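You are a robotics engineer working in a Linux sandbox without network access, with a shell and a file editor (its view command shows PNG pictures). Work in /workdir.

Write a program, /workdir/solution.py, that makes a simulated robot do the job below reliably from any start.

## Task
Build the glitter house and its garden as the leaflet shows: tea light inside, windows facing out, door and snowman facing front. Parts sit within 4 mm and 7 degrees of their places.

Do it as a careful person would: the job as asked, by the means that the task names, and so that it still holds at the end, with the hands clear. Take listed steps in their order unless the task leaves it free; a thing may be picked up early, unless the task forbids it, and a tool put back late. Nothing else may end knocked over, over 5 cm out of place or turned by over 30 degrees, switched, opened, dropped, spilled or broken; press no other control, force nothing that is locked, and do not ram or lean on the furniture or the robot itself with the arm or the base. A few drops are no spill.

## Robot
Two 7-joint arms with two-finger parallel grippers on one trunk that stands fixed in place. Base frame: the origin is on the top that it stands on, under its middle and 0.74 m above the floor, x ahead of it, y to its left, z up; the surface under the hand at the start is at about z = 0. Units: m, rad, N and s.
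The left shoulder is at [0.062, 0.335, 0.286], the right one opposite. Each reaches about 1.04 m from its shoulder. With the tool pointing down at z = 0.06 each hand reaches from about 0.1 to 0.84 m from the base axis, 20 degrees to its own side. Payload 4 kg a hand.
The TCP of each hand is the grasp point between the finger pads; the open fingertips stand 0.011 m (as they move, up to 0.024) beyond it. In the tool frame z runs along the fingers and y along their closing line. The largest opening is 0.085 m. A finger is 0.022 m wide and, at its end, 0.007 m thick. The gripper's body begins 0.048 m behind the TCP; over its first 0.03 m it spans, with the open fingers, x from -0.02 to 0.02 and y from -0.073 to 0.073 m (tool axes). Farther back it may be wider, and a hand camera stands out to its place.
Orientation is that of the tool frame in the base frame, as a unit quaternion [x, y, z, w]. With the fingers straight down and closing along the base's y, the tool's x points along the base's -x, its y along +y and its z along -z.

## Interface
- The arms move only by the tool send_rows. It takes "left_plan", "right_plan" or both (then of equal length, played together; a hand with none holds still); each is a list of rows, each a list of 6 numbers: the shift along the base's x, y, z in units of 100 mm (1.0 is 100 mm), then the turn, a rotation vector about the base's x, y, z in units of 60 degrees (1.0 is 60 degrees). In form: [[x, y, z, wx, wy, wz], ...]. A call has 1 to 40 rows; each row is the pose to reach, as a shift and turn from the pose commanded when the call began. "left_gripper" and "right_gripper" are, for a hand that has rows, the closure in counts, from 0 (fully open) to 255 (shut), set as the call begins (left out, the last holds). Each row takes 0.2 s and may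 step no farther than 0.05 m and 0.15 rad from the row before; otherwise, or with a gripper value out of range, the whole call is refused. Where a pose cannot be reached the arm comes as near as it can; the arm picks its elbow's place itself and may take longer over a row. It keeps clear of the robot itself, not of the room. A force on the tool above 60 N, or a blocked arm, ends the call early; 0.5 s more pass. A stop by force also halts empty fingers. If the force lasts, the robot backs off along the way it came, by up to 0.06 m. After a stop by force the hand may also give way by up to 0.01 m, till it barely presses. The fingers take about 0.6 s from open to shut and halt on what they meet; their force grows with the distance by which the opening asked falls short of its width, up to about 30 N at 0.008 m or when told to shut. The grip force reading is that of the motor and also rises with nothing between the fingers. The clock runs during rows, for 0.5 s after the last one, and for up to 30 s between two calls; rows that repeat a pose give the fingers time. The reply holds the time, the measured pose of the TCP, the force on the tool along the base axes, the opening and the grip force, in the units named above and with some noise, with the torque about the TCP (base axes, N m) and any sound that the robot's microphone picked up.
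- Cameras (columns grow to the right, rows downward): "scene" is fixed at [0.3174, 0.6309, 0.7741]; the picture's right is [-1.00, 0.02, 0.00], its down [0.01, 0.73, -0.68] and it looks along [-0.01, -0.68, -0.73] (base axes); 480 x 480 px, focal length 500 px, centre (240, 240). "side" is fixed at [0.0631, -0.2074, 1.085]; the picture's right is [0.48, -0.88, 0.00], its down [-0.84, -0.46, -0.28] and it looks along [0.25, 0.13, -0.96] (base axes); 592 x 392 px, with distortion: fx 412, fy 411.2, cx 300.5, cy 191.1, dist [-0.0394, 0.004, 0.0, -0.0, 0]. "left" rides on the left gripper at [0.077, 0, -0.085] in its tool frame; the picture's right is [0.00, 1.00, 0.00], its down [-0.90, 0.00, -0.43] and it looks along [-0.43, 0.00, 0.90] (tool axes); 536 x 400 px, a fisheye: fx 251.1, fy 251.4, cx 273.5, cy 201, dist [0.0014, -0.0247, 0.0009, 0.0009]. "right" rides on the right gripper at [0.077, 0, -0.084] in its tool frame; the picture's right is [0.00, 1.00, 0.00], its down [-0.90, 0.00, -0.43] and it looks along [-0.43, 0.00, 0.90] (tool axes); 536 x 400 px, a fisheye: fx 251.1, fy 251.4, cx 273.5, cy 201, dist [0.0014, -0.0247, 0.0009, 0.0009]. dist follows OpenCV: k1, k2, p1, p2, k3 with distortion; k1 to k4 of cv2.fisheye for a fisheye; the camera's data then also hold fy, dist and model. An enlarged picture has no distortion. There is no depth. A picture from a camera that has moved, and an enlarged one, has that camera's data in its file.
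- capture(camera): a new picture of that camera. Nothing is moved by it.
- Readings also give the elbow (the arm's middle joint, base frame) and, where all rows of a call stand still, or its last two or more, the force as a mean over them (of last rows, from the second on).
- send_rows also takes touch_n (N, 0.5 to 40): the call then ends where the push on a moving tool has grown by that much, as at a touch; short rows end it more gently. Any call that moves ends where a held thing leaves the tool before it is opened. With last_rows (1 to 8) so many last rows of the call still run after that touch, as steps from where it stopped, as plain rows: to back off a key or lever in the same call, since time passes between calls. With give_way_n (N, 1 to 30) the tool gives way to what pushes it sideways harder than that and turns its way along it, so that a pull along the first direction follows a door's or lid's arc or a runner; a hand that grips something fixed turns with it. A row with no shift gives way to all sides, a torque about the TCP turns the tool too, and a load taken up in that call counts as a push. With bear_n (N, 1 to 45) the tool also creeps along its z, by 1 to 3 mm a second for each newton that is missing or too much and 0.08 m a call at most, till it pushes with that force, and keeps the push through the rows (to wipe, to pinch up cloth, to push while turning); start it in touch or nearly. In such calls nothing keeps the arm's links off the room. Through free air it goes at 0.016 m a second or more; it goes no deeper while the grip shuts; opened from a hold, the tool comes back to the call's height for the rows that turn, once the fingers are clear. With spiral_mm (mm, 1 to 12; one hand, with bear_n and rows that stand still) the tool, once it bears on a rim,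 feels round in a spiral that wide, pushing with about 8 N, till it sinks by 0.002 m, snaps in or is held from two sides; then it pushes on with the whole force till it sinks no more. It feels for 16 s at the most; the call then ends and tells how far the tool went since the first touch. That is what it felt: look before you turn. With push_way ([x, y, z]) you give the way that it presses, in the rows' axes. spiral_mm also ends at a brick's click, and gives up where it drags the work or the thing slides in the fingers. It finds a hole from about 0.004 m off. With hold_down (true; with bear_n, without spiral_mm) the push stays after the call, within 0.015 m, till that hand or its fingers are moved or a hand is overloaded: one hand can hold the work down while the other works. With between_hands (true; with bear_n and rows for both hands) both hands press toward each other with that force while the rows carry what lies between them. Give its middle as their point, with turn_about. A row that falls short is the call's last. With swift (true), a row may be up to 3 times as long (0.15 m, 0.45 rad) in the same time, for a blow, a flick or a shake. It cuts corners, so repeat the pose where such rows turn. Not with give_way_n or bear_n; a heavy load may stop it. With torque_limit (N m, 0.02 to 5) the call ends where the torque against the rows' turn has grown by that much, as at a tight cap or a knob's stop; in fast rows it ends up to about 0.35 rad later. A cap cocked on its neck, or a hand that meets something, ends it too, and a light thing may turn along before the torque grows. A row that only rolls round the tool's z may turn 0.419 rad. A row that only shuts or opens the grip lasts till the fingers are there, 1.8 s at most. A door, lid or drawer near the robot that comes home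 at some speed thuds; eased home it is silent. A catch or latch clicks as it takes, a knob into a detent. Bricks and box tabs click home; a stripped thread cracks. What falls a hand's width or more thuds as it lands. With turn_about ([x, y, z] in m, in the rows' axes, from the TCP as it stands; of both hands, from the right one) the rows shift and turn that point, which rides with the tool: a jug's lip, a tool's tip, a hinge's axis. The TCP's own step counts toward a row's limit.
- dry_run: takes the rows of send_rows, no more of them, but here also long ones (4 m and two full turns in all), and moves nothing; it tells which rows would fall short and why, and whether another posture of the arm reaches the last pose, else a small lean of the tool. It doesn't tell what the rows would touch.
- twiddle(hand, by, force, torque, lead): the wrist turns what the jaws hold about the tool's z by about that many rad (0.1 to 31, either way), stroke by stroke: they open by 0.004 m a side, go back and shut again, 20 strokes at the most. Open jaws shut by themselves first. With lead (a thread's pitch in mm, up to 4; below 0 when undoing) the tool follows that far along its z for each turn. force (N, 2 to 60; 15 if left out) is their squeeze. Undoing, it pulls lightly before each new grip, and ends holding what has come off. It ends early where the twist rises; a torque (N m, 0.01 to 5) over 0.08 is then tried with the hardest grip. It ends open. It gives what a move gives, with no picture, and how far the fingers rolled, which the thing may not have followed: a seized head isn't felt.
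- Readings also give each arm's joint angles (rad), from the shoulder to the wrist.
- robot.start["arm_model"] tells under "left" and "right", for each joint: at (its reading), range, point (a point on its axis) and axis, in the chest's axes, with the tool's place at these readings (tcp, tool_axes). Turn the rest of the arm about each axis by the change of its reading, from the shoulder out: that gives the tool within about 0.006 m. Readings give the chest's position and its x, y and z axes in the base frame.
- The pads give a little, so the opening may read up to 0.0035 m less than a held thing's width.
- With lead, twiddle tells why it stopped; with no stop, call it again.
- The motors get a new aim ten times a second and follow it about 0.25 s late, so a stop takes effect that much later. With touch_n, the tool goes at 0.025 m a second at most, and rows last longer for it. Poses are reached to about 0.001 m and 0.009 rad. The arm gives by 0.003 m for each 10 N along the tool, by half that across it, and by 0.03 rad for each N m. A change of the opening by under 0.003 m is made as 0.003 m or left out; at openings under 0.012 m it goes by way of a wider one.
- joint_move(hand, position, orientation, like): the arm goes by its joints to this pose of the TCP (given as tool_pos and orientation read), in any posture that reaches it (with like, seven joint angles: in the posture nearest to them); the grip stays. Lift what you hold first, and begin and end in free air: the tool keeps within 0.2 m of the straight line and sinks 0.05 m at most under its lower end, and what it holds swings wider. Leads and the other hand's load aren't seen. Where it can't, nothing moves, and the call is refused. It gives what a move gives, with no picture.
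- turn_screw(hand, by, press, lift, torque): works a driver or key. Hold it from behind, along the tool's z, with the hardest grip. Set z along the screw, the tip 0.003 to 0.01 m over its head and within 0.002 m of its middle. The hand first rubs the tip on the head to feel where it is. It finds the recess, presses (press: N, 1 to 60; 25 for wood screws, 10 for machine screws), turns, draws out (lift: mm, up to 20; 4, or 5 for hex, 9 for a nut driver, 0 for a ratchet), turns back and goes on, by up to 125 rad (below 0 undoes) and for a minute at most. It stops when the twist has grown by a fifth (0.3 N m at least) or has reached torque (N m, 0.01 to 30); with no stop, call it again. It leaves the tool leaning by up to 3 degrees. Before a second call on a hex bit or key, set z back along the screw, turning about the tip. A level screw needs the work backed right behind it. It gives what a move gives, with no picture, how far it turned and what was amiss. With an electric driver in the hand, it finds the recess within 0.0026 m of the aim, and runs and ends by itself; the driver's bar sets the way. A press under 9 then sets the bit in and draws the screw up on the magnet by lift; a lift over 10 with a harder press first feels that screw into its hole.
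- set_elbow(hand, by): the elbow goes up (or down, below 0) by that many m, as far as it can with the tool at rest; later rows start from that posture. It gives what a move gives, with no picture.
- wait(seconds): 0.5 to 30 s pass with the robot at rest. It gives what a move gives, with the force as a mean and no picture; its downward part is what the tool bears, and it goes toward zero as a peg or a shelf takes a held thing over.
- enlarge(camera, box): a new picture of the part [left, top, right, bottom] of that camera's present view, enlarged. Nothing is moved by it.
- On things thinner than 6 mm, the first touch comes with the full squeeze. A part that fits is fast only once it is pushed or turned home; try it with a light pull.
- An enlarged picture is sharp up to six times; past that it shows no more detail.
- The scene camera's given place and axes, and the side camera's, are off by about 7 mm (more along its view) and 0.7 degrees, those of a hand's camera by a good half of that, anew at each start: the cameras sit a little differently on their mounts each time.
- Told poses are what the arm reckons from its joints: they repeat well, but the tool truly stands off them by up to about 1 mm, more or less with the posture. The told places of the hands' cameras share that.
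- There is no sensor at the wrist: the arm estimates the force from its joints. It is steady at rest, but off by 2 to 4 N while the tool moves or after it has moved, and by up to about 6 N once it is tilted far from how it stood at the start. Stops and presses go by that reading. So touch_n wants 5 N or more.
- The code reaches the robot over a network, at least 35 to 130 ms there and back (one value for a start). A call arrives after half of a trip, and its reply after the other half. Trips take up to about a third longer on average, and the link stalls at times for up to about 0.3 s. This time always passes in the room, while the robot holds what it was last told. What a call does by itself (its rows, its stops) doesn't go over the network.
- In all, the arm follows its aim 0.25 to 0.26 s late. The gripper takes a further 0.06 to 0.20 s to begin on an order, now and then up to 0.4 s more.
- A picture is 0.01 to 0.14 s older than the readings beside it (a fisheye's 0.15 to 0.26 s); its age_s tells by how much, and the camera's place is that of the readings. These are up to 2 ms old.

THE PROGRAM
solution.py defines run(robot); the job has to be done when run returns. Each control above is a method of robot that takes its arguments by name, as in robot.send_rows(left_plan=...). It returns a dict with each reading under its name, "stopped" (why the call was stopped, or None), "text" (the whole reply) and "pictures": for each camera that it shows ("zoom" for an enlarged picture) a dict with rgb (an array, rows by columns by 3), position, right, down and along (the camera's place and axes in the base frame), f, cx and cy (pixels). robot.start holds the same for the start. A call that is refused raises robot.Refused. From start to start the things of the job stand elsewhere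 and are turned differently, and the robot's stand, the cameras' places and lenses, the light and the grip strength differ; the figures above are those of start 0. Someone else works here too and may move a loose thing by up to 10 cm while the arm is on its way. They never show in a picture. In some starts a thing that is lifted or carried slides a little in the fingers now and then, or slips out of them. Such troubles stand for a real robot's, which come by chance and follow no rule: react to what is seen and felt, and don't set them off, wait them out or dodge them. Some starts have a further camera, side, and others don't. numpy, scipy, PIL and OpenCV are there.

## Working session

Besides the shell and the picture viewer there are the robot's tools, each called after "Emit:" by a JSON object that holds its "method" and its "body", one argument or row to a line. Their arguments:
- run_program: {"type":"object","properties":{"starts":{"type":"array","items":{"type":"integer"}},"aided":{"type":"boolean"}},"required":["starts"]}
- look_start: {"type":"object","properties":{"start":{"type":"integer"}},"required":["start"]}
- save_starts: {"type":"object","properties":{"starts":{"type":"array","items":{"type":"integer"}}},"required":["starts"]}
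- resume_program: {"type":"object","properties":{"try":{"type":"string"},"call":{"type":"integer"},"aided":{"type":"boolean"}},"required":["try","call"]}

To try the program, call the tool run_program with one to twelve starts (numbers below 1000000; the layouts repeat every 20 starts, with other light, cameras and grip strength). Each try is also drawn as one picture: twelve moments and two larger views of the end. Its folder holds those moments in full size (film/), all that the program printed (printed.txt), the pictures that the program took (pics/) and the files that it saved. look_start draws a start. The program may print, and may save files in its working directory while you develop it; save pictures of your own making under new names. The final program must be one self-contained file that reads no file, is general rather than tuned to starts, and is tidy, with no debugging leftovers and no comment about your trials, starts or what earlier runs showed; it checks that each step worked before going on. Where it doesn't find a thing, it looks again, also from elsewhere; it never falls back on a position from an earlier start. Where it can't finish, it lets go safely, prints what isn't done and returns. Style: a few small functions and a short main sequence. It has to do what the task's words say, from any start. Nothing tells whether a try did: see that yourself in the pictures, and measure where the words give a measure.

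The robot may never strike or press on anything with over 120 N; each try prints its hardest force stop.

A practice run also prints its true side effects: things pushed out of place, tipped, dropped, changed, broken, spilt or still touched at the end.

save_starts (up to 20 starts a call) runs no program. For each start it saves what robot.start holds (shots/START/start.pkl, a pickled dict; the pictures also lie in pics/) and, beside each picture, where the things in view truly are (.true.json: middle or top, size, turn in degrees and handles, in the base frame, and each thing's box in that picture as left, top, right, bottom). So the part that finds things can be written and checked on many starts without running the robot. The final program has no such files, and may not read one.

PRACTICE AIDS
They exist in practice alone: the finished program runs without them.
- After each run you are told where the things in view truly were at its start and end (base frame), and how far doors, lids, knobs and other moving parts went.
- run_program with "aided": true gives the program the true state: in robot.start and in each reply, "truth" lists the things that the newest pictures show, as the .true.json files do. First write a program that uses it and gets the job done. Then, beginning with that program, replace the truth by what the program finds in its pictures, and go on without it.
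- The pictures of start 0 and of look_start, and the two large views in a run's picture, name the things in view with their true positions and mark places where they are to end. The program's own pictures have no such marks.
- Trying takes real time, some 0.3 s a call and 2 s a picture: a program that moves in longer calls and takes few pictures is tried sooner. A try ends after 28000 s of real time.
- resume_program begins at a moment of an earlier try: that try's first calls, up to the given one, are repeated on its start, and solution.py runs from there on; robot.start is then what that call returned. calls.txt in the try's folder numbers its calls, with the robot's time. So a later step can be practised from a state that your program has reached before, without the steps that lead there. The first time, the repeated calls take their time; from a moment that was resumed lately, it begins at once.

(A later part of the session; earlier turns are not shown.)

```bash
cd /workdir; cat src/c_vision.py src/d_robot.py
```

```text
# ---------------------------------------------------------------- seeing

# For each colour: log(R/G) and log(B/G) under white light, their spreads, and the range of its brightness against the base's.
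COLOURS = np.float32([
    (0.04, -0.05, 0.09, 0.12, 0.36, 9),     # white
    (0.09, -0.10, 0.14, 0.14, 0.30, 9),     # cream
    (0.22, -0.19, 0.21, 0.11, 0.20, 9),     # beige
    (1.10, -0.08, 0.47, 0.22, 0.05, 9),     # red
    (0.58, -0.25, 0.19, 0.18, 0.05, 0.6),   # brick
    (-0.27, -0.58, 0.36, 0.25, 0.03, 9),    # green
    (-0.42, -0.18, 0.32, 0.16, 0.03, 9),    # teal
    (0.05, -0.04, 0.14, 0.17, 0.01, 0.42),  # black
    (0.27, -0.70, 0.16, 0.25, 0.30, 9),     # amber
    (0.65, -0.85, 0.17, 0.30, 0.08, 9),     # orange
    (0.39, -0.55, 0.17, 0.17, 0.05, 0.42),  # brown
    (0.24, -0.36, 0.12, 0.16, 0.15, 9),     # wood
    (0.34, -0.40, 0.12, 0.17, 0.05, 9),     # rack
    (0.01, 0.00, 0.12, 0.13, 0.01, 0.60),   # slot
    (0.07, -0.06, 0.16, 0.20, 0.01, 9),     # robot
    (0.19, -0.30, 0.10, 0.15, 0.05, 9),     # unknown, mostly the table
])
SKEW = 25.0  # how far the boards, the leaflet and the tray may be turned from facing the robot


def likeness(rgb, colour):
    """How well white-balanced pixels fit a colour, from 0 to 1."""
    u, v, u_spread, v_spread, darkest, brightest = np.moveaxis(COLOURS[colour], -1, 0)
    r, g, b = np.moveaxis(np.log(rgb + 0.03), -1, 0)
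    light = np.log(rgb @ np.float32([1, 1, 1]) / 3 + 1e-3)
    beyond = np.maximum(0, np.maximum(np.log(darkest) - light, light - np.log(brightest)))
    return np.exp(-0.5 * (((r - g - u) / u_spread) ** 2 + ((b - g - v) / v_spread) ** 2) ** 2 - 0.5 * (beyond / 0.15) ** 2)


class View:
    """An enlarged picture, the pose of its camera (T), which rides on a hand (local), and the robot's parts that may show in it."""

    def __init__(self, picture, arm, robot_parts=()):
        self.told, self.mount = arm.T, inv(arm.T) @ camera_pose(picture)
        self.local, self.arm, self.robot_parts = arm.T @ arm.correction, arm, list(robot_parts)
        self.raw, self.f, self.centre = picture["rgb"], picture["f"], np.array([picture["cx"], picture["cy"]])
        self.size = np.array(self.raw.shape[1::-1])

    T = property(lambda self: self.local @ self.mount)

    def rgb(self, blur):
        return cv2.GaussianBlur(self.raw.astype(np.float32), (0, 0), blur) / np.float32(self.arm.white)

    def project(self, points):
        local = moved(inv(self.T), points)
        return local[..., :2] / np.maximum(local[..., 2:], 1e-3) * self.f + self.centre

    def rays(self, pixels):
        return unit(np.column_stack([(pixels - self.centre) / self.f, np.ones(len(pixels))]) @ self.T[:3, :3].T)

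    def shows(self, pixels, border=0):
        return ((pixels >= border) & (pixels <= self.size - 1 - border)).all(-1)

    def scale(self, point):
        """Pixels to a mm at a point."""
        return self.f / norm(point - self.T[:3, 3])


def camera_pose(picture):
    axes = Rotation.from_matrix(np.column_stack([picture[k] for k in ("right", "down", "along")]))
    return frame(np.array(picture["position"]) * 1000, axes.as_matrix())


def visible_edges(view, thing, scene, most):
    """Points on the thing's edges that should show in the view, their normals in the picture, and the colours on both sides."""
    eye, rows = view.T[:3, 3], thing.shape.edges
    to_eye = moved(inv(thing.T), eye) - rows[:, :3]
    first, second = (np.sum(rows[:, k:k + 3] * to_eye, axis=1) > 0 for k in (6, 9))
    rows = rows[(first != second) | (first & (np.sum(rows[:, 6:9] * rows[:, 9:], axis=1) < 0.7))]
    rows = rows[view.shows(view.project(moved(thing.T, rows[:, :3])), 6)]
    rows = rows[np.random.default_rng(0).permutation(len(rows))[:most]]
    points = moved(thing.T, rows[:, :3])
    pixels = view.project(points)
    normals = unit(view.project(moved(thing.T, rows[:, :3] + 0.1 * rows[:, 3:6])) - pixels)[:, ::-1] * (1, -1)
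    rays = view.rays(np.vstack([pixels, pixels - 1.5 * normals, pixels + 1.5 * normals]))
    reach, colour, facing = (np.split(a, 3) for a in cast(eye, rays, [*scene, *view.robot_parts]))
    distance = norm(points - eye, axis=1)
    apart = np.abs(np.minimum(reach[1], 1e4) - np.minimum(reach[2], 1e4)) > 8
    keep = (reach[0] > distance - 0.8) & ((colour[1] != colour[2]) | (np.sum(facing[1] * facing[2], axis=1) < 0.7) | apart)
    for side in (1, 2):
        keep &= (colour[side] != ROBOT) | (reach[side] > distance + 5)
    return rows[keep, :3], pixels[keep], normals[keep], colour[1][keep], colour[2][keep]


def match_edges(view, thing, scene, window, most=800):
    """Looks up to window mm across each visible edge for the step in the picture that fits its colours."""
    points, pixels, normals, before, after = visible_edges(view, thing, scene, most)
    if not len(points):
        return points, pixels, normals, np.zeros(0)
    span = max(2.0, window * view.scale(thing.middle()))
    step = max(0.5, span / 24)
    side = int(np.ceil(max(2.5, 2 * step) / step))
    offsets = np.arange(-np.ceil(span / step) - side, np.ceil(span / step) + side + 1) * step
    grid = (pixels[:, None] + normals[:, None] * offsets[:, None]).astype(np.float32)
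    profile = cv2.remap(view.rgb(max(0.9, step)), grid[..., 0], grid[..., 1], cv2.INTER_CUBIC, borderMode=cv2.BORDER_REPLICATE)
    profile = np.maximum(profile, 0)
    slope = norm(np.gradient(profile, axis=1), axis=2)
    a, b = profile[:, :-2 * side], profile[:, 2 * side:]
    contrast = norm(a - b, axis=2) / (norm(a + b, axis=2) / 2 + 0.1)
    fits = np.ones_like(contrast)
    for here, own, other in ((a, before, after), (b, after, before)):
        fits *= np.where((own >= ROBOT)[:, None], 1 - 0.6 * likeness(here, other[:, None]), 0.25 + 0.75 * likeness(here, own[:, None]))
    left, mid, right = slope[:, side - 1:-side - 1], slope[:, side:-side], slope[:, side + 1:1 - side]
    quality = contrast / (contrast + 0.12) * fits * ((mid >= left) & (mid > right))
    best = (quality * np.exp(-0.5 * (offsets[side:-side] / span) ** 2)).argmax(1)
    k = np.arange(len(points)), best
    fine = (right[k] - left[k]) / np.maximum(2 * (2 * mid[k] - left[k] - right[k]), 1e-9)
    found = offsets[side + best] + np.clip(fine, -0.5, 0.5) * step
    return points, pixels + normals * found[:, None], normals, quality[k]


def refine(views, free, scene, windows=(5, 2.5, 1.2, 0.6), loose=()):
    """Moves things, and loose cameras, till the edges of the models lie on those of the pictures.

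    free: pairs of a thing and how far it may be off along and about its own axes; loose: the same for groups of views.
    Returns for each thing the share of its edges that were found where the model has them.
    """
    groups = [([thing], spread) for thing, spread in free] + list(loose)
    starts = [[member.local for member in members] for members, _ in groups]
    spread = np.concatenate([s for _, s in groups]).astype(float)
    active, x = np.flatnonzero(spread), np.zeros(len(spread))
    scene = list(scene) + [thing for thing, _ in free if thing not in scene]

    def misfit(x):
        for k, (members, _) in enumerate(groups):
            change = nudge(x[6 * k:6 * k + 6])
            for member, start in zip(members, starts[k]):
                member.local = start @ change
        return np.concatenate([np.sum((v.project(moved(t.T, p)) - m) * n, axis=1) for v, t, (p, m, n, _) in matches])

    for window in (*windows, windows[-1]):
        matches = [(v, t, match_edges(v, t, scene, window)) for v in views for t, _ in free]
        quality = np.concatenate([m[3] for _, _, m in matches])
        scale = np.concatenate([np.full(len(m[3]), v.scale(t.middle())) for v, t, m in matches])
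        error = misfit(x)
        jacobian = np.column_stack([(misfit(x + 1e-3 * np.eye(len(x))[k]) - error) / 1e-3 for k in active])
        step = np.zeros(len(active))
        for share in (1, 0.5, 0.35, 0.25, 0.25):
            tolerance = np.maximum(0.5, share * window * scale)
            weight = quality / (1 + ((error + jacobian @ step) / tolerance) ** 2) ** 2 / (tolerance + 1.5) ** 2
            step = -np.linalg.solve(jacobian.T * weight @ jacobian + np.diag(spread[active] ** -2),
                                    jacobian.T @ (weight * error) + x[active] / spread[active] ** 2)
        x[active] += step
        error = misfit(x)
    found = (np.abs(error) < np.maximum(1.0, 0.45 * scale)) & (quality > 0.1)
    owner = np.concatenate([np.full(len(m[3]), [t for t, _ in free].index(t)) for _, t, m in matches])
    return [found[owner == k].sum() / (np.sum(owner == k) + 8) for k in range(len(free))]


def in_sight(thing, eye, scene, most=400):
    """Points on the thing's faces, their colours, and how squarely each is seen from the eye (0 if it is hidden)."""
    shape = thing.shape
    chances = 1 / np.bincount(shape.colours)[shape.colours]
    chosen = np.random.default_rng(0).choice(len(chances), most, p=chances / chances.sum())
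    points, normals = moved(thing.T, shape.faces[chosen, :3]), shape.faces[chosen, 3:] @ thing.T[:3, :3].T
    rays = unit(points - eye)
    free = cast(eye, rays, scene)[0] > norm(points - eye, axis=1) - 0.01
    return points, shape.colours[chosen], free * np.maximum(0, -np.sum(normals * rays, axis=1))


def colour_at(view, points, colours, within=0.0):
    """How well the picture shows these colours at these points, or within some mm of them."""
    pixels = view.project(points)
    around = pixels + np.array([(0, 0), (1, 0), (0, 1), (-1, 0), (0, -1)])[:, None] * within * view.scale(points[0])
    u, v = np.moveaxis(np.round(np.clip(around, 0, view.size - 1)).astype(int), -1, 0)
    return likeness(view.rgb(0.7)[v, u], colours).max(0) * view.shows(pixels)


def colour_fit(thing, views, scene):
    """How well the worst of the thing's colours shows where it should."""
    found, seen = np.zeros((2, len(COLOURS)))
    for view in views:
        points, colours, weights = in_sight(thing, view.T[:3, 3], scene + view.robot_parts)
        np.add.at(found, colours, weights * colour_at(view, points, colours, 1.0))
        np.add.at(seen, colours, weights)
    return min(found[seen > 12] / seen[seen > 12], default=0)


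def turn_to_nose(head, views, scene):
    """Turns the head about its axis to where its nose shows, or else is hidden. Tells whether that was a large turn."""
    turns = np.arange(-180, 180)
    points = moved(head.T @ pose(yaw=90), lathe([(r, NOSE_HEIGHT) for r in (11.5, 13, 14.5)], len(turns)))
    votes = np.zeros(len(points))
    for view in views:
        eye = view.T[:3, 3]
        reach, colour, _ = cast(eye, unit(points - eye), scene + view.robot_parts)
        votes += ((reach > norm(points - eye, axis=1)) | (colour == ORANGE)) * (colour_at(view, points, ORANGE) - 0.2)
    best = turns[np.argmax(gaussian_filter1d(votes.reshape(3, -1).sum(0), 6, mode="wrap") - np.abs(turns) / 1000)]
    head.T = head.T @ pose(yaw=best)
    return abs(best) > 5


def fit(views, free, scene, *options):
    """As refine, but it also finds the nose if the last of the things has one."""
    shares, thing = refine(views, free, scene, *options), free[-1][0]
    if ORANGE in thing.shape.colours and turn_to_nose(thing, views, scene):
        shares = refine(views, free, scene, *options)
    return shares


def track(views, free, scene, loose=()):
    """Follows things over a short way, or else a longer one. Returns one that does not show there, if there is one."""
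    members = [thing for thing, _ in free] + views
    before = [member.local for member in members]
    for windows in ((5, 3, 2, 1.5, 1, 0.8), (15, 10, 6, 3, 1.5, 1, 0.8)):
        shares = fit(views, free, scene, windows, loose)
        missed = next((thing for (thing, _), share in zip(free, shares) if share < 0.42), None)
        if not missed:
            break
        for member, local in zip(members, before):
            member.local = local
    return missed


class Evidence:
    """Tells how much better a thing at some pose would explain the colours in the views than the rest of the scene does."""

    def __init__(self, thing, views, scene, ruled_out=()):
        self.middle, self.ruled_out = thing.shape.middle, ruled_out
        self.blocks = [t for t in scene + trunk() if t is not thing and t.name in ("leaflet", "tray", "trunk")]
        members = [thing] + [t for t in scene if t.rides_on(thing)]
        self.others = [t for t in scene if t not in members]
        places = [np.eye(4) if t is thing else t.pose_on(thing) for t in members]
        rows = np.vstack([np.column_stack([moved(T, t.shape.faces[:, :3]), t.shape.faces[:, 3:] @ T[:3, :3].T, t.shape.colours,
                                           np.full(len(t.shape.faces), t.shape.spacing ** 2)]) for t, T in zip(members, places)])
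        often = np.sqrt(np.bincount(rows[:, 6].astype(int), rows[:, 7]))[rows[:, 6].astype(int)] / rows[:, 7]
        often[rows[:, 6] == RACK] *= 3
        rows = rows[np.random.default_rng(0).choice(len(rows), 1000, p=1 / often / np.sum(1 / often))]
        self.points, self.normals = rows[:, :3].astype(np.float32), rows[:, 3:6].astype(np.float32)
        self.size = norm(self.points, axis=1).max()
        self.palette, self.colours = np.unique(rows[:, 6].astype(int), return_inverse=True)
        self.maps = [(view, *self.study(view)) for view in views]

    def study(self, view):
        width, height = view.size // 4
        pixels = np.mgrid[:height, :width][::-1].reshape(2, -1).T * 4 + 1.5
        reach, colour, _ = cast(view.T[:3, 3], view.rays(pixels), self.others + view.robot_parts)
        colour = cv2.resize(colour.reshape(height, width).astype(np.uint8), view.size.tolist(), interpolation=cv2.INTER_NEAREST)
        rgb = view.rgb(0.7)
        table = rgb[(colour == UNKNOWN) & (likeness(rgb, UNKNOWN) > 0.02)][::10] + 0.03
        if len(table) > 3000:
            rgb *= np.exp([COLOURS[UNKNOWN, 0], 0, COLOURS[UNKNOWN, 1]]) / np.median(table / table[:, 1:2], axis=0)
        known = np.maximum(*(likeness(rgb, spread(colour, np.ones((5, 5)))) for spread in (cv2.erode, cv2.dilate)))
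        own = np.array([likeness(rgb, c) for c in self.palette])
        return reach.reshape(height, width), own - np.maximum(known, 0.5 * (1 - own))

    def weigh(self, poses, count=1000):
        """For each pose: the evidence summed over the views, and the most that it could be."""
        R, origin = poses[:, :3, :3].astype(np.float32), poses[:, None, :3, 3].astype(np.float32)
        points, normals = self.points[:count] @ R.transpose(0, 2, 1) + origin, self.normals[:count] @ R.transpose(0, 2, 1)
        total, most = np.zeros((2, len(poses)))
        for view, reach, gain in self.maps:
            near = np.flatnonzero(view.shows(view.project(poses[:, :3, 3]), -self.size * view.scale(poses[:, :3, 3].mean(0)) - 40))
            pixels = view.project(points[near])
            n, m = np.nonzero(view.shows(pixels, 1))
            (u, v), n = (pixels[n, m].T + 0.5).astype(int), near[n]
            to_eye = view.T[:3, 3] - points[n, m]
            distance = norm(to_eye, axis=1)
            area = np.maximum(0, np.sum(normals[n, m] * to_eye, axis=1) / distance) * (distance < reach[v // 4, u // 4] + 2) / count
            total += np.bincount(n, area * gain[self.colours[m], v, u], len(poses))
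            most += np.bincount(n, area, len(poses))
        return total, most + 0.03

    def score(self, poses, count=1000):
        total, most = self.weigh(poses, count)
        middles = poses[:, :3, :3] @ self.middle + poses[:, :3, 3]
        barred = [*(norm(middles - place, axis=1) < 25 for place in self.ruled_out),
                  *(t.shape.solids[0].distance(moved(inv(t.T), middles)) < 8 for t in self.blocks)]
        return total / np.sqrt(most + 0.3) - np.any(barred, axis=0)

    def agreement(self, T):
        return np.divide(*self.weigh(T[None]))[0]


def set_down(shape, rotations, places, scene):
    """Poses that put the shape's middle over the places, resting on the table or on a board."""
    poses = np.tile(np.eye(4), (len(places), 1, 1))
    poses[:, :3, :3], poses[:, :2, 3] = rotations, places - (rotations @ shape.middle)[:, :2]
    points = shape.outline @ rotations.transpose(0, 2, 1) + poses[:, None, :3, 3]
    floor = np.zeros(points.shape[:2])
    for board in (t for t in scene if t.name in BOARDS):
        size = board.shape.solids[0].corners.max(0)
        floor[(np.abs(moved(inv(board.T), points)[..., :2]) < size[:2] - 3).all(-1)] = size[2]
    poses[:, 2, 3] = (floor - points[..., 2]).max(1)
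    return poses


def varied_best(poses, scores, shape, count):
    """Indices of the best poses, with no more than a few of them alike in place and attitude."""
    order = np.argsort(-scores)
    cells = np.round(np.column_stack([(poses[:, :2, :3] @ shape.middle + poses[:, :2, 3]) / 60, poses[:, 2, 2] * 1.4]))
    taken = Counter()
    ranks = [taken.update([cell]) or taken[cell] for cell in map(tuple, cells[order])]
    return order[np.argsort(np.array(ranks) > 3 + count / 15, kind="stable")[:count]]


def search(thing, evidence, low, high):
    """The poses that fit the evidence best, with the thing's middle between the corners low and high."""
    rng, shape, standing = np.random.default_rng(0), thing.shape, thing.rests is None
    below = [] if standing else evidence.others

    def attitudes(n):
        yaws, spins = rng.uniform(-1, 1, (2, n))
        tilts, rolls = np.zeros((2, n)) if standing else np.array(thing.rests)[rng.integers(len(thing.rests), size=n)].T
        return Rotation.from_euler("ZXZ", np.column_stack([yaws * (SKEW if standing else 180) - 90, tilts, spins * rolls]), True).as_matrix()

    places = rng.uniform(low, high, (int(np.clip(np.prod(np.subtract(high, low)), 4000, 24000)), 2))
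    poses = set_down(shape, attitudes(len(places)), places, below)
    scores = evidence.score(poses, 30 + 30 * standing)
    for parents, children, step, count in ((300, 12, 1, 60), (100, 25, 0.7, 100), (50, 30, 0.5, 150), (24, 30, 0.35, 200),
                                           (16, 30, 0.2, 300), (12, 30, 0.12, 400), (12, 30, 0.06, 400)):
        poses = np.repeat(poses[varied_best(poses, scores, shape, parents)], children, axis=0)
        vary = (np.arange(len(poses)) % children > 0)[:, None] * step
        turns = rng.normal(size=(len(poses), 3)) * vary * ((0, 0, 9) if standing else (8, 8, 25))
        rotations = Rotation.from_rotvec(turns, degrees=True).as_matrix() @ poses[:, :3, :3]
        anew = (rng.random(len(poses)) < vary[:, 0] - 0.4) | standing & (rotations[:, 1, 0] > -np.cos(np.radians(SKEW)))
        rotations[anew] = attitudes(anew.sum())
        places = (poses[:, :2, :3] @ shape.middle + poses[:, :2, 3]) + rng.normal(size=(len(poses), 2)) * vary * (4 + shape.radius / 8)
        poses = set_down(shape, rotations, np.clip(places, low, high), below)
        scores = evidence.score(poses, count * (1 + standing))
        best = scores.reshape(-1, children).argmax(1) + np.arange(0, len(poses), children)
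        poses, scores = poses[best], scores[best]
    poses = np.array([*poses, *(T for T in thing.slots() if np.array_equal(np.clip(T[:2, 3], low, high), T[:2, 3]))])
    return poses[np.argsort(-evidence.score(poses))]


def distinct(poses, shape):
    """The poses that differ from all before them."""
    marks = poses[:, :3, :3] @ (shape.middle + 10 * UP) + poses[:, :3, 3]
    return [T for k, T in enumerate(poses) if not k or norm(marks[:k] - marks[k], axis=1).min() > 3]


def balance_white(arm, views, base=None):
    """Takes a camera's white from the base's top or, while that is unknown, from the coolest of its bright pixels."""
    pixels, samples = np.mgrid[:530:6, :530:6].reshape(2, -1).T, []
    for view in views:
        shown = pixels
        if base:
            _, colour, normal = cast(view.T[:3, 3], view.rays(pixels), [base, *view.robot_parts])
            shown = pixels[(colour == WHITE) & (normal[:, 2] > 0.9)]
        samples.append(view.raw[shown[:, 1], shown[:, 0]].astype(float))
    samples = np.vstack(samples)
    if not base:
        samples = samples[samples.min(1) >= np.percentile(samples.min(1), 90)]
        samples = samples[samples[:, 2] / samples[:, 0] >= np.median(samples[:, 2] / samples[:, 0])]
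    arm.white = np.median(samples, axis=0)


# ---------------------------------------------------------------- the robot

DOWN = pose(pitch=180)
UPPER_ARM, FOREARM, WRIST, OPEN = 420.0, 314.0, 310.0, 85.6


@lru_cache(None)
def hand_shape(gap):
    inner, tip, knuckle = gap / 2, fingertip(gap), 62 + gap * 0.155

    def level(z, half_width, y0, y1):
        return box((-half_width, half_width), (y0, y1), (z,))

    finger = [np.vstack([level(tip, 11, inner, inner + 7), level(tip - 6.5, 11.5, inner, inner + 12.5),
                         level(tip - 39, 12.5, inner, inner + 12.5)]),
              np.vstack([level(tip - 39, 19, inner + 1, inner + 18), level(tip - 46, 19, inner, inner + 31), level(-60, 19, 5, 25)]),
              np.vstack([level(tip - 46, 14, inner + 10, inner + 31), level(gap * 0.3 - 60, 14, knuckle - 15, knuckle),
                         level(-92, 14, 20, knuckle), level(-110, 14, 20, 40)])]
    body = [np.vstack([level(-48, 19, -20, 20), level(-97, 32, -38, 38)]), lathe([(39, -97), (39, -135), (47, -160), (47, -350)], 12),
            box((-56, -30), (-16, 16), (-121, -82)), box((30, 88), (-15, 15), (-125, -89)), box((30, 82), (-46, 46), (-172, -133))]
    return Shape([(ROBOT, p) for p in finger + [f * (1, -1, 1) for f in finger] + body], 14)


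def pads_shape(gap):
    """The finger pads as their own camera sees them."""
    tip = fingertip(gap)
    pad = np.array([(x, y, z) for x, y in ((-11, 0), (9, 0), (11, 1.2), (11, 7.5), (-11, 7.5)) for z in (-37.5, 0)])
    finger = [(BLACK, pad), (ROBOT, box((-12, 12), (7, 14), (-45, -5))), (ROBOT, box((-19, 19), (-1, 20), (-70, -35)))]
    return Shape([(colour, (p + (0, gap / 2, tip)) * (1, side, 1)) for colour, p in finger for side in (1, -1)], 1.5)


@lru_cache(None)
def trunk():
    columns = [lathe([(48, 0), (48, 200), (55, 290), (40, 345)], 16, (60, y)) for y in (-331, 331)]
    mast = [lathe([(45, 0), (45, 90)], 12), box((-130, 60), (-28, 28), (90, 135)), box((-130, 25), (-22, 22), (135, 700))]
    return [Thing("trunk", Shape([(ROBOT, p)], 5)) for p in columns + mast]


def tool_pose(x, y, z, yaw, pitch):
    """At yaw 0 the hand's camera looks away from the robot; pitch lifts its gaze."""
    return pose(x, y, z, yaw, -pitch) @ DOWN


class Arm:
    """One arm with its gripper and camera."""

    def __init__(self, robot, side):
        self.robot, self.side, self.sign = robot, side, 1 if side == "left" else -1
        self.shoulder = np.add(robot.start["chest position"], robot.start["arm_model"][side]["point"][1]) * 1000
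        self.read(robot.start)
        self.lens = robot.start["pictures"][side]
        self.mount = inv(self.T) @ camera_pose(self.lens)
        self.correction, self.white, self.width = np.eye(4), np.full(3, 200.0), OPEN
        self.home = tool_pose(450, 400 * self.sign, 330, -90 * self.sign, 0)

    def read(self, reply):
        position, turn, gap, elbow = (np.array(reply[f"{self.side}_{k}"]) for k in ("tool_pos", "orientation", "finger_gap", "elbow"))
        self.T = frame(position * 1000, Rotation.from_quat(turn).as_matrix())
        self.gap, self.elbow = float(np.clip(gap * 1000, 0, OPEN)), elbow * 1000
        return reply["stopped"]

    def call(self, control, **arguments):
        try:
            return getattr(self.robot, control)(**arguments)
        except self.robot.Refused as refusal:
            raise Trouble(f"{control} was refused: {refusal}") from refusal

    def links(self, T, elbow):
        return Shape([(ROBOT, rod(moved(T, -WRIST * UP), elbow, 48)), (ROBOT, rod(elbow, self.shoulder, 55))], 30)

    def parts(self):
        return [Thing("hand", hand_shape(round(self.gap)), self.T), Thing("links", self.links(self.T, self.elbow))]

    def waypoint(self, T):
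        """Position, lean and yaw of a pose, and the twist of the wrist there. The yaw never wraps within the wrist's range."""
        lean = unit(np.cross(-UP, T[:3, 2]))[:2] * angle(-UP, T[:3, 2])
        x, y, _ = T[:3, 1] @ nudge(np.r_[0, 0, 0, lean, 0])[:3, :3]
        ahead, left, _ = moved(T, -WRIST * UP) - self.shoulder
        neutral = np.degrees(np.arctan2(left, ahead)) + 180
        twist = (np.degrees(np.arctan2(-x, y)) - neutral + 180) % 360 - 180
        return np.r_[T[:3, 3], lean, neutral + twist], twist

    def raised_elbow(self, T):
        to_wrist = moved(T, -WRIST * UP) - self.shoulder
        along = min(UPPER_ARM, (UPPER_ARM ** 2 - FOREARM ** 2 + to_wrist @ to_wrist) / (2 * norm(to_wrist)))
        up = unit(UP - unit(to_wrist) * unit(to_wrist)[2])
        return self.shoulder + unit(to_wrist) * along + up * np.sqrt(max(0, UPPER_ARM ** 2 - along ** 2))

    def strain(self, T):
        """How near a pose is to the limits of the arm, which lie at 1."""
        wrist = moved(T, -WRIST * UP)
        bend = angle(unit(wrist - self.raised_elbow(T)), T[:3, 2])
        return max(abs(self.waypoint(T)[1]) / 155, bend / 112, abs(norm(wrist - self.shoulder) - 485) / 222)

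    def effort(self, T):
        strain = self.strain(T)
        return (max(0, strain - 0.6) * 12) ** 2 + norm(T[:2, 3] - self.home[:2, 3]) / 150 if strain < 1 else np.inf

    def line(self, start, goal, step=46):
        """Poses from start (left out) to goal, a row apart."""
        a, b = self.waypoint(start)[0], self.waypoint(goal)[0]
        count = int(max(norm((b - a)[:3]) / step, (1.6 * norm((b - a)[3:5]) + abs(b - a)[5]) / 8.2)) + 1
        return [nudge(np.r_[w[:5], 0]) @ pose(yaw=w[5]) @ DOWN for w in np.linspace(a, b, count + 1)[1:]]

    def rows(self, poses):
        rows, turn = [], np.zeros(3)
        for T in poses:
            short = Rotation.from_matrix(T[:3, :3] @ self.T[:3, :3].T).as_rotvec()
            turn = min(short, short - 2 * np.pi * unit(short), key=lambda way: norm(way - turn))
            rows.append([*((T[:3, 3] - self.T[:3, 3]) / 100).tolist(), *(turn * 3 / np.pi).tolist()])
        return rows

    def reaches(self, poses):
        rows = self.rows(poses)[::-1][::len(poses) // 40 + 1][::-1]
        try:
            return "fall short" not in self.call("dry_run", **{f"{self.side}_plan": rows})["text"]
        except Trouble:
            return False

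    def follow(self, poses, gap=None, **options):
        """Moves through the poses and rests at the last. Returns why it stopped early, if it did."""
        poses = [*poses, poses[-1]]
        if gap is not None:
            options[f"{self.side}_gripper"] = int(np.clip(round(255 * (1 - gap / OPEN)), 0, 255))
        while poses:
            count = next((k for k, T in enumerate(poses) if k == 40 or turn_between(self.T, T) > 170), len(poses))
            stopped = self.read(self.call("send_rows", **{f"{self.side}_plan": self.rows(poses[:count])}, **options))
            if stopped:
                return stopped
            if norm(self.T[:3, 3] - poses[count - 1][:3, 3]) > 6 or turn_between(self.T, poses[count - 1]) > 4:
                return "the arm fell short"
            poses = poses[count:]
        return None

    def go(self, poses, gap=None):
        stopped = self.follow(poses, gap)
        if stopped:
            raise Trouble(stopped)

    def glide(self, goal, step=12):
        """Goes straight to a pose and takes out what it is left off by."""
        self.go(self.line(self.T, goal, step))
        if norm(self.T[:3, 3] - goal[:3, 3]) > 0.25 or turn_between(self.T, goal) > 0.15:
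            self.go([goal])

    def fingers(self, gap):
        self.go([self.T] * 3, gap)

    def holds(self):
        """Shuts the fingers, and tells whether they halt at the width of what they are to hold."""
        self.follow([self.T] * 3, 0)
        return abs(self.gap - self.width) < (1.6 if self.width < 5 else 3.5)

    def reset_posture(self):
        self.read(self.call("joint_move", hand=self.side, position=(self.home[:3, 3] / 1000).tolist(),
                            orientation=Rotation.from_matrix(self.home[:3, :3]).as_quat().tolist(), like=[-0.17, 0.2, 0, 1.55, 0, 1.4, -1.4]))

    def camera(self):
        return self.T @ self.mount

    def picture(self, point, radius):
        """An enlarged picture of what lies within the radius of a point."""
        x, y, z = moved(inv(self.camera()), point)
        half = np.clip(np.arctan2(radius, norm((x, y, z))) * self.lens["f"], 16, 130)
        centre = unit(np.array([x, y])) * np.arctan2(np.hypot(x, y), z) * self.lens["f"] + (self.lens["cx"], self.lens["cy"])
        centre = np.clip(centre, half, np.array(self.lens["rgb"].shape[1::-1]) - half)
        return self.call("enlarge", camera=self.side, box=[int(v) for v in (*centre - half, *centre + half)])["pictures"]["zoom"]

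    def locate_camera(self):
        """Finds where the camera truly sits on the hand, by the open fingers."""
        view, pads = View(self.picture(self.T[:3, 3], 50), self), Thing("pads", pads_shape(self.gap), self.T)
        balance_white(self, [view])
        refine([view], [(pads, np.zeros(6))], [], (12, 8, 4, 2, 1, 0.6), [([view], (6, 6, 6, 0, 0, 0))])
        self.correction = inv(view.told) @ view.local
```

```bash
cd /workdir; cat src/e_routes.py src/f_finding.py
```

```text
# ---------------------------------------------------------------- finding ways

CRUISE, MARGIN = 175.0, 20.0


def best_first(options, *penalties):
    """The options, given as (cost, option), by rising cost; the slow penalties are added only where they matter."""
    queue = sorted((cost, k, 0, option) for k, (cost, option) in enumerate(options))
    while queue and queue[0][0] < np.inf:
        cost, k, stage, option = heapq.heappop(queue)
        if stage == len(penalties):
            yield option
        else:
            heapq.heappush(queue, (cost + penalties[stage](option), k, stage + 1, option))


class Hand:
    """An arm's hand at some opening, with what it holds (a shape and its pose in the hand), among obstacles."""

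    def __init__(self, arm, gap, obstacles, load=None):
        self.arm, self.obstacles = arm, [(t.shape, inv(t.T)) for t in obstacles]
        self.bodies = [(hand_shape(round(gap)), np.eye(4))] + [load] * bool(load)

    def clearance(self, T, limit=MARGIN):
        limit = min(limit, self.lowest(T))
        for (body, local), (shape, back) in itertools.product(self.bodies, self.obstacles):
            there = back @ T @ local
            limit = body.distance(shape, inv(there), limit) if shape.radius < min(100, body.radius) else shape.distance(body, there, limit)
        return limit

    def lowest(self, T):
        return min(moved(T @ local, body.outline)[:, 2].min() for body, local in self.bodies)

    def passes(self, poses, margin):
        return all(self.arm.strain(T) < 1.05 for T in poses) and all(self.clearance(T, margin) >= margin for T in poses)

    def ways_out(self, T):
        """Poses at cruising height that can be reached straight from T, without coming closer to anything."""
        rise, margin = CRUISE - self.lowest(T), min(8, self.clearance(T) - 0.7)
        if rise < 1:
            yield T
            return
        back = -T[:3, 2]
        for way in (back, UP, back + UP, *(2 * UP + pose(yaw=yaw)[:3, 0] for yaw in range(0, 360, 45))):
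            goal = shifted(T, way / max(way[2], 0.4) * rise)
            if self.passes(self.arm.line(T, goal, 10), margin):
                yield goal

    def retreat(self, T):
        """The direction in which to back away from T."""
        way = (next(self.ways_out(T), shifted(T, UP)) - T)[:3, 3]
        return unit(way) if way.any() else -T[:3, 2]

    def routes(self, start, goal):
        """Ways from start to goal: out of the tight place, across at cruising height, and in."""
        rng, line = np.random.default_rng(0), self.arm.line
        outs, ins = (list(itertools.islice(self.ways_out(T), 2)) for T in (start, goal))
        for attempt in range(40 * bool(outs and ins)):
            a, b = outs[attempt // 2 % len(outs)], ins[attempt % len(ins)]
            across = line(a, b)
            if attempt >= 4:
                via = shifted(across[rng.integers(len(across))], rng.uniform((-60, -120, 0), (160, 120, 100)))
                across = line(a, via) + line(via, b)
            if self.passes(across, min(self.clearance(a), self.clearance(b)) - 1):
                yield line(start, a, 22) + across + line(b, goal, 22)


# ---------------------------------------------------------------- looking for things

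TOUR = [(450, 400, 330, 270, 0), (330, 0, 250, 230, 0), (220, 30, 250, 140, 10), (330, 130, 250, 50, 0),
        (190, 200, 300, 35, 30), (330, 470, 300, 110, 0), (240, 330, 320, 190, 15)]
TABLE_TOP = (0, -620), (620, 620)
WOBBLE = np.array([1, 1, 1, 0.2, 0.2, 0.2])  # how far a camera may be off its told pose


class Cell:
    """The two arms, and the things that they have found."""

    def __init__(self, robot):
        self.arms = [Arm(robot, "left"), Arm(robot, "right")]
        self.table = Thing("table", Shape([(UNKNOWN, box((-50, 800), (-900, 900), (-20, 0)))]))
        self.base = Thing("base", base_shape())
        self.racks = [Thing("wall rack", rack_shape(220, 222)), Thing("tree rack", rack_shape(215, 213))]
        self.parts = kit(self.base, *self.racks)
        self.scene, self.lost = [], None

    def other(self, arm):
        return self.arms[arm is self.arms[0]]

    def load(self, arm):
        return next((part for part in self.parts if part.carrier is arm), None)

    def obstacles(self, arm, *but):
        other = self.other(arm)
        return [t for t in self.scene if t.carrier is not arm and t not in but] + trunk() + other.parts() * (other not in but)

    def hand(self, arm, gap=None):
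        load = self.load(arm)
        return Hand(arm, gap or arm.gap, self.obstacles(arm), load and (load.shape, load.local))

    def rise(self, arm):
        arm.go(arm.line(arm.T, next(self.hand(arm).ways_out(shifted(arm.T, 5 * UP)), arm.T), 20))

    def travel(self, arm, goal, gap=None):
        """Takes a hand to a pose if there is a clear way, and tells whether there was."""
        if gap and gap > arm.gap + 5 and self.hand(arm, gap).clearance(arm.T, 10) < 10:
            self.rise(arm)
        route = next((r for r in itertools.islice(self.hand(arm, gap).routes(arm.T, goal), 3) if arm.reaches(r)), None)
        if route:
            arm.go(route, gap)
        return bool(route)

    def park(self, *arms):
        for arm in arms:
            if self.load(arm) is None and norm(arm.T - arm.home) > 2:
                if not self.travel(arm, arm.home):
                    self.rise(arm)
                if norm(arm.T - arm.home) > 2 or norm(arm.elbow - arm.raised_elbow(arm.home)) > 70:
                    arm.reset_posture()

    def view(self, arm, point, radius):
        return View(arm.picture(point, radius), arm, [p for a in self.arms for p in a.parts()] + trunk())

    def tour(self):
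        """Wide views of the whole table."""
        views = []
        for arm in self.arms:
            self.park(self.other(arm))
            for x, y, z, yaw, pitch in TOUR * (self.load(arm) is None):
                if self.travel(arm, tool_pose(x, y * arm.sign, z, yaw * arm.sign, pitch), OPEN):
                    views.append(self.view(arm, moved(arm.camera(), np.array([0, -100, 300])), 400))
        return views

    def face(self, thing, arms, unlike=(), hidden_by=(), axis=None):
        """Takes a free hand to where its camera sees most of a thing, and returns its arm.

        It looks from another side than the cameras at the poses unlike, and if it can, along a level axis.
        """
        middle, options = thing.middle(), []
        screens = [t for t in self.scene if t.name != thing.name and t.carrier not in self.arms] + [thing, *hidden_by, *trunk()]
        for azimuth, slope, farther in itertools.product(range(0, 360, 20), (20, 38, 52, 63), (0, 100)):
            toward = pose(yaw=azimuth, pitch=slope)[:3, 2]
            eye = middle + toward * (230 + farther + thing.shape.radius)
            seen = np.mean(in_sight(thing, eye, screens, 150)[2])
            amiss = farther / 5 + sum(max(0, 75 - angle(toward, unit(T[:3, 3] - middle))) for T in unlike)
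            if axis is not None:
                amiss += (min(angle(unit(toward[:2]), way * unit(axis[:2])) for way in (1, -1)) / 11) ** 2
            for arm, aside in itertools.product([a for a in arms if self.load(a) is None], (0, -25, 25)):
                T = tool_pose(*eye, azimuth + 180 + aside, slope - 33) @ frame(-arm.mount[:3, 3])
                way = norm((arm.waypoint(T)[0] - arm.waypoint(arm.T)[0]) / (50, 50, 50, 15, 15, 15))
                options.append((-40 * np.log(seen + 0.005) + amiss + way + arm.effort(T) + abs(aside) / 3 + abs(slope - 42) / 4, (arm, T)))

        def crowding(option):
            arm, T = option
            if self.hand(arm, OPEN).clearance(T, 25) < 25:
                return np.inf
            links = arm.links(T, arm.raised_elbow(T))
            return 2 * (15 - min((links.distance(t.shape, t.T, 15) for t in hidden_by), default=15))

        for arm, T in itertools.islice(best_first(options, crowding), 40):
            self.park(self.other(arm))
            if self.travel(arm, T, OPEN):
                return arm
        raise Trouble(f"no place to see the {thing.name} from")

    def look_at(self, thing, margin, unlike=()):
        return self.view(self.face(thing, self.arms, [view.T for view in unlike]), thing.middle(), thing.shape.radius + margin)

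    def check(self, thing, views):
        """Fits a thing, and what it sits on, to views; it has to be about where it was thought to be."""
        carrier = [(thing.carrier, (2, 2, 0.5, 0, 0, 1))] if isinstance(thing.carrier, Thing) else []
        if track(views, carrier + [(thing, np.multiply(thing.freedom, 0.15 if carrier else 0.3))], self.scene, [([v], WOBBLE) for v in views[1:]]):
            raise Lost(thing)

    def spot(self, thing, views, region=TABLE_TOP, ruled_out=()):
        """Puts a thing where it fits the views best, and tells how well that is."""
        self.scene += [t for t in (thing, *self.parts) if (t is thing or t.rides_on(thing)) and t not in self.scene]
        evidence = Evidence(thing, views, self.scene, ruled_out)
        thing.T = search(thing, evidence, *region)[0]
        return evidence.agreement(thing.T)

    def fit_closely(self, thing, views):
        """Fits a thing to views of it from near its present place, and tells whether its edges and colours are there."""
        place, cameras, fits = thing.middle()[:2], [view.local for view in views], []
        riders = [(t, np.zeros(6)) for t in self.scene if t.carrier is thing]
        for T in [thing.T, *distinct(search(thing, Evidence(thing, views, self.scene), place - 14, place + 14), thing.shape)[:3]]:
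            thing.T = T
            edges = max(fit(views, riders + [(thing, thing.freedom)], self.scene, (5, 2.5, 1.2, 0.6), [([v], WOBBLE) for v in views]))
            fits.append((edges, colour_fit(thing, views, self.scene), thing.T))
            for view, camera in zip(views, cameras):
                view.local = camera
        edges, colours, thing.T = max(fits, key=lambda found: found[0] + found[1] / 3)
        return edges > 0.68 and colours > 0.25

    def examine(self, thing):
        """Tells whether a thing is about where it was spotted, by a close look from two sides."""
        spotted, views = thing.T, []
        for _ in range(2):
            views.append(self.look_at(thing, 22, views))
            found = self.fit_closely(thing, views)
            if not found:
                thing.T = spotted
        return found

    def find(self, thing, views, region=TABLE_TOP):
        """Looks closely at the likeliest places in the views till the thing is found."""
        ruled_out = []
        for _ in range(3):
            if self.spot(thing, views, region, ruled_out) < 0.02 and ruled_out:
                break
            if self.examine(thing):
                thing.settle()
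                return True
            ruled_out.append(thing.middle())
        return False

    def find_again(self, thing):
        """Looks for a thing round its last place, and then all over the table."""
        if isinstance(thing.carrier, Thing):
            self.find_again(thing.carrier)
        thing.put(thing.T)
        first = self.look_at(thing, 140)
        near = thing.middle()[:2] - 140, thing.middle()[:2] + 140
        if not self.find(thing, [first, self.look_at(thing, 140, [first])], near) and not self.find(thing, self.tour()):
            raise Trouble(f"the {thing.name} is nowhere to be seen")

    def calibrate(self, views):
        """Finds the base, and by it each camera's white and how it is truly turned on the hand."""
        groups = [(arm, [view for view in views if view.arm is arm]) for arm in self.arms]
        for arm, own in groups:
            balance_white(arm, own)
        if self.spot(self.base, views) < 0.5:
            raise Trouble("the base is nowhere to be seen")
        for windows in ((12, 8, 4, 2), (2, 1, 0.6)):
            refine(views, [(self.base, (20, 20, 0, 0, 0, 5))], self.scene, windows, [(own, (0, 0, 0, 0.5, 0.5, 0.5)) for _, own in groups])
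        for arm, own in groups:
            balance_white(arm, own, self.base)
            arm.correction = inv(own[0].told) @ own[0].local

    def mark_surroundings(self, views):
        leaflet, tray = Thing("leaflet", leaflet_shape()), Thing("tray", tray_shape())
        for thing, region in ((leaflet, TABLE_TOP), (tray, ((0, -850), (620, 850)))):
            if self.spot(thing, views, region) < 0.25:
                self.scene.remove(thing)
            else:
                refine(views, [(thing, (30, 40, 0, 0, 0, 12))], self.scene, (40, 20, 10, 5))
        tray.shape = Shape([(UNKNOWN, box((-141, 141), (-123, 123), (0, 70)))], 10)
        self.scene.append(Thing("room wall", Shape([(CREAM, box((0, 50), (-900, 900), (0, 700)))]), pose(max(self.base.T[0, 3] + 350, leaflet.T[0, 3] + 228))))

    def survey(self):
        for arm in self.arms:
            arm.locate_camera()
            arm.go(arm.line(arm.T, shifted(arm.T, UP * (330 - arm.T[2, 3]))))
            arm.reset_posture()
        views = self.tour()
        self.calibrate(views)
        self.mark_surroundings(views)
        for rack in reversed(self.racks):
            if self.spot(rack, views) < 0.15:
                self.find_again(rack)
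            refine(views, [(rack, rack.freedom)], self.scene, (8, 4, 2, 1))
        loose = sorted((part for part in self.parts if part.carrier is None), key=lambda part: -part.shape.radius)
        for part in loose:
            self.spot(part, views)
        for part in loose:
            if not self.examine(part):
                self.find_again(part)
```

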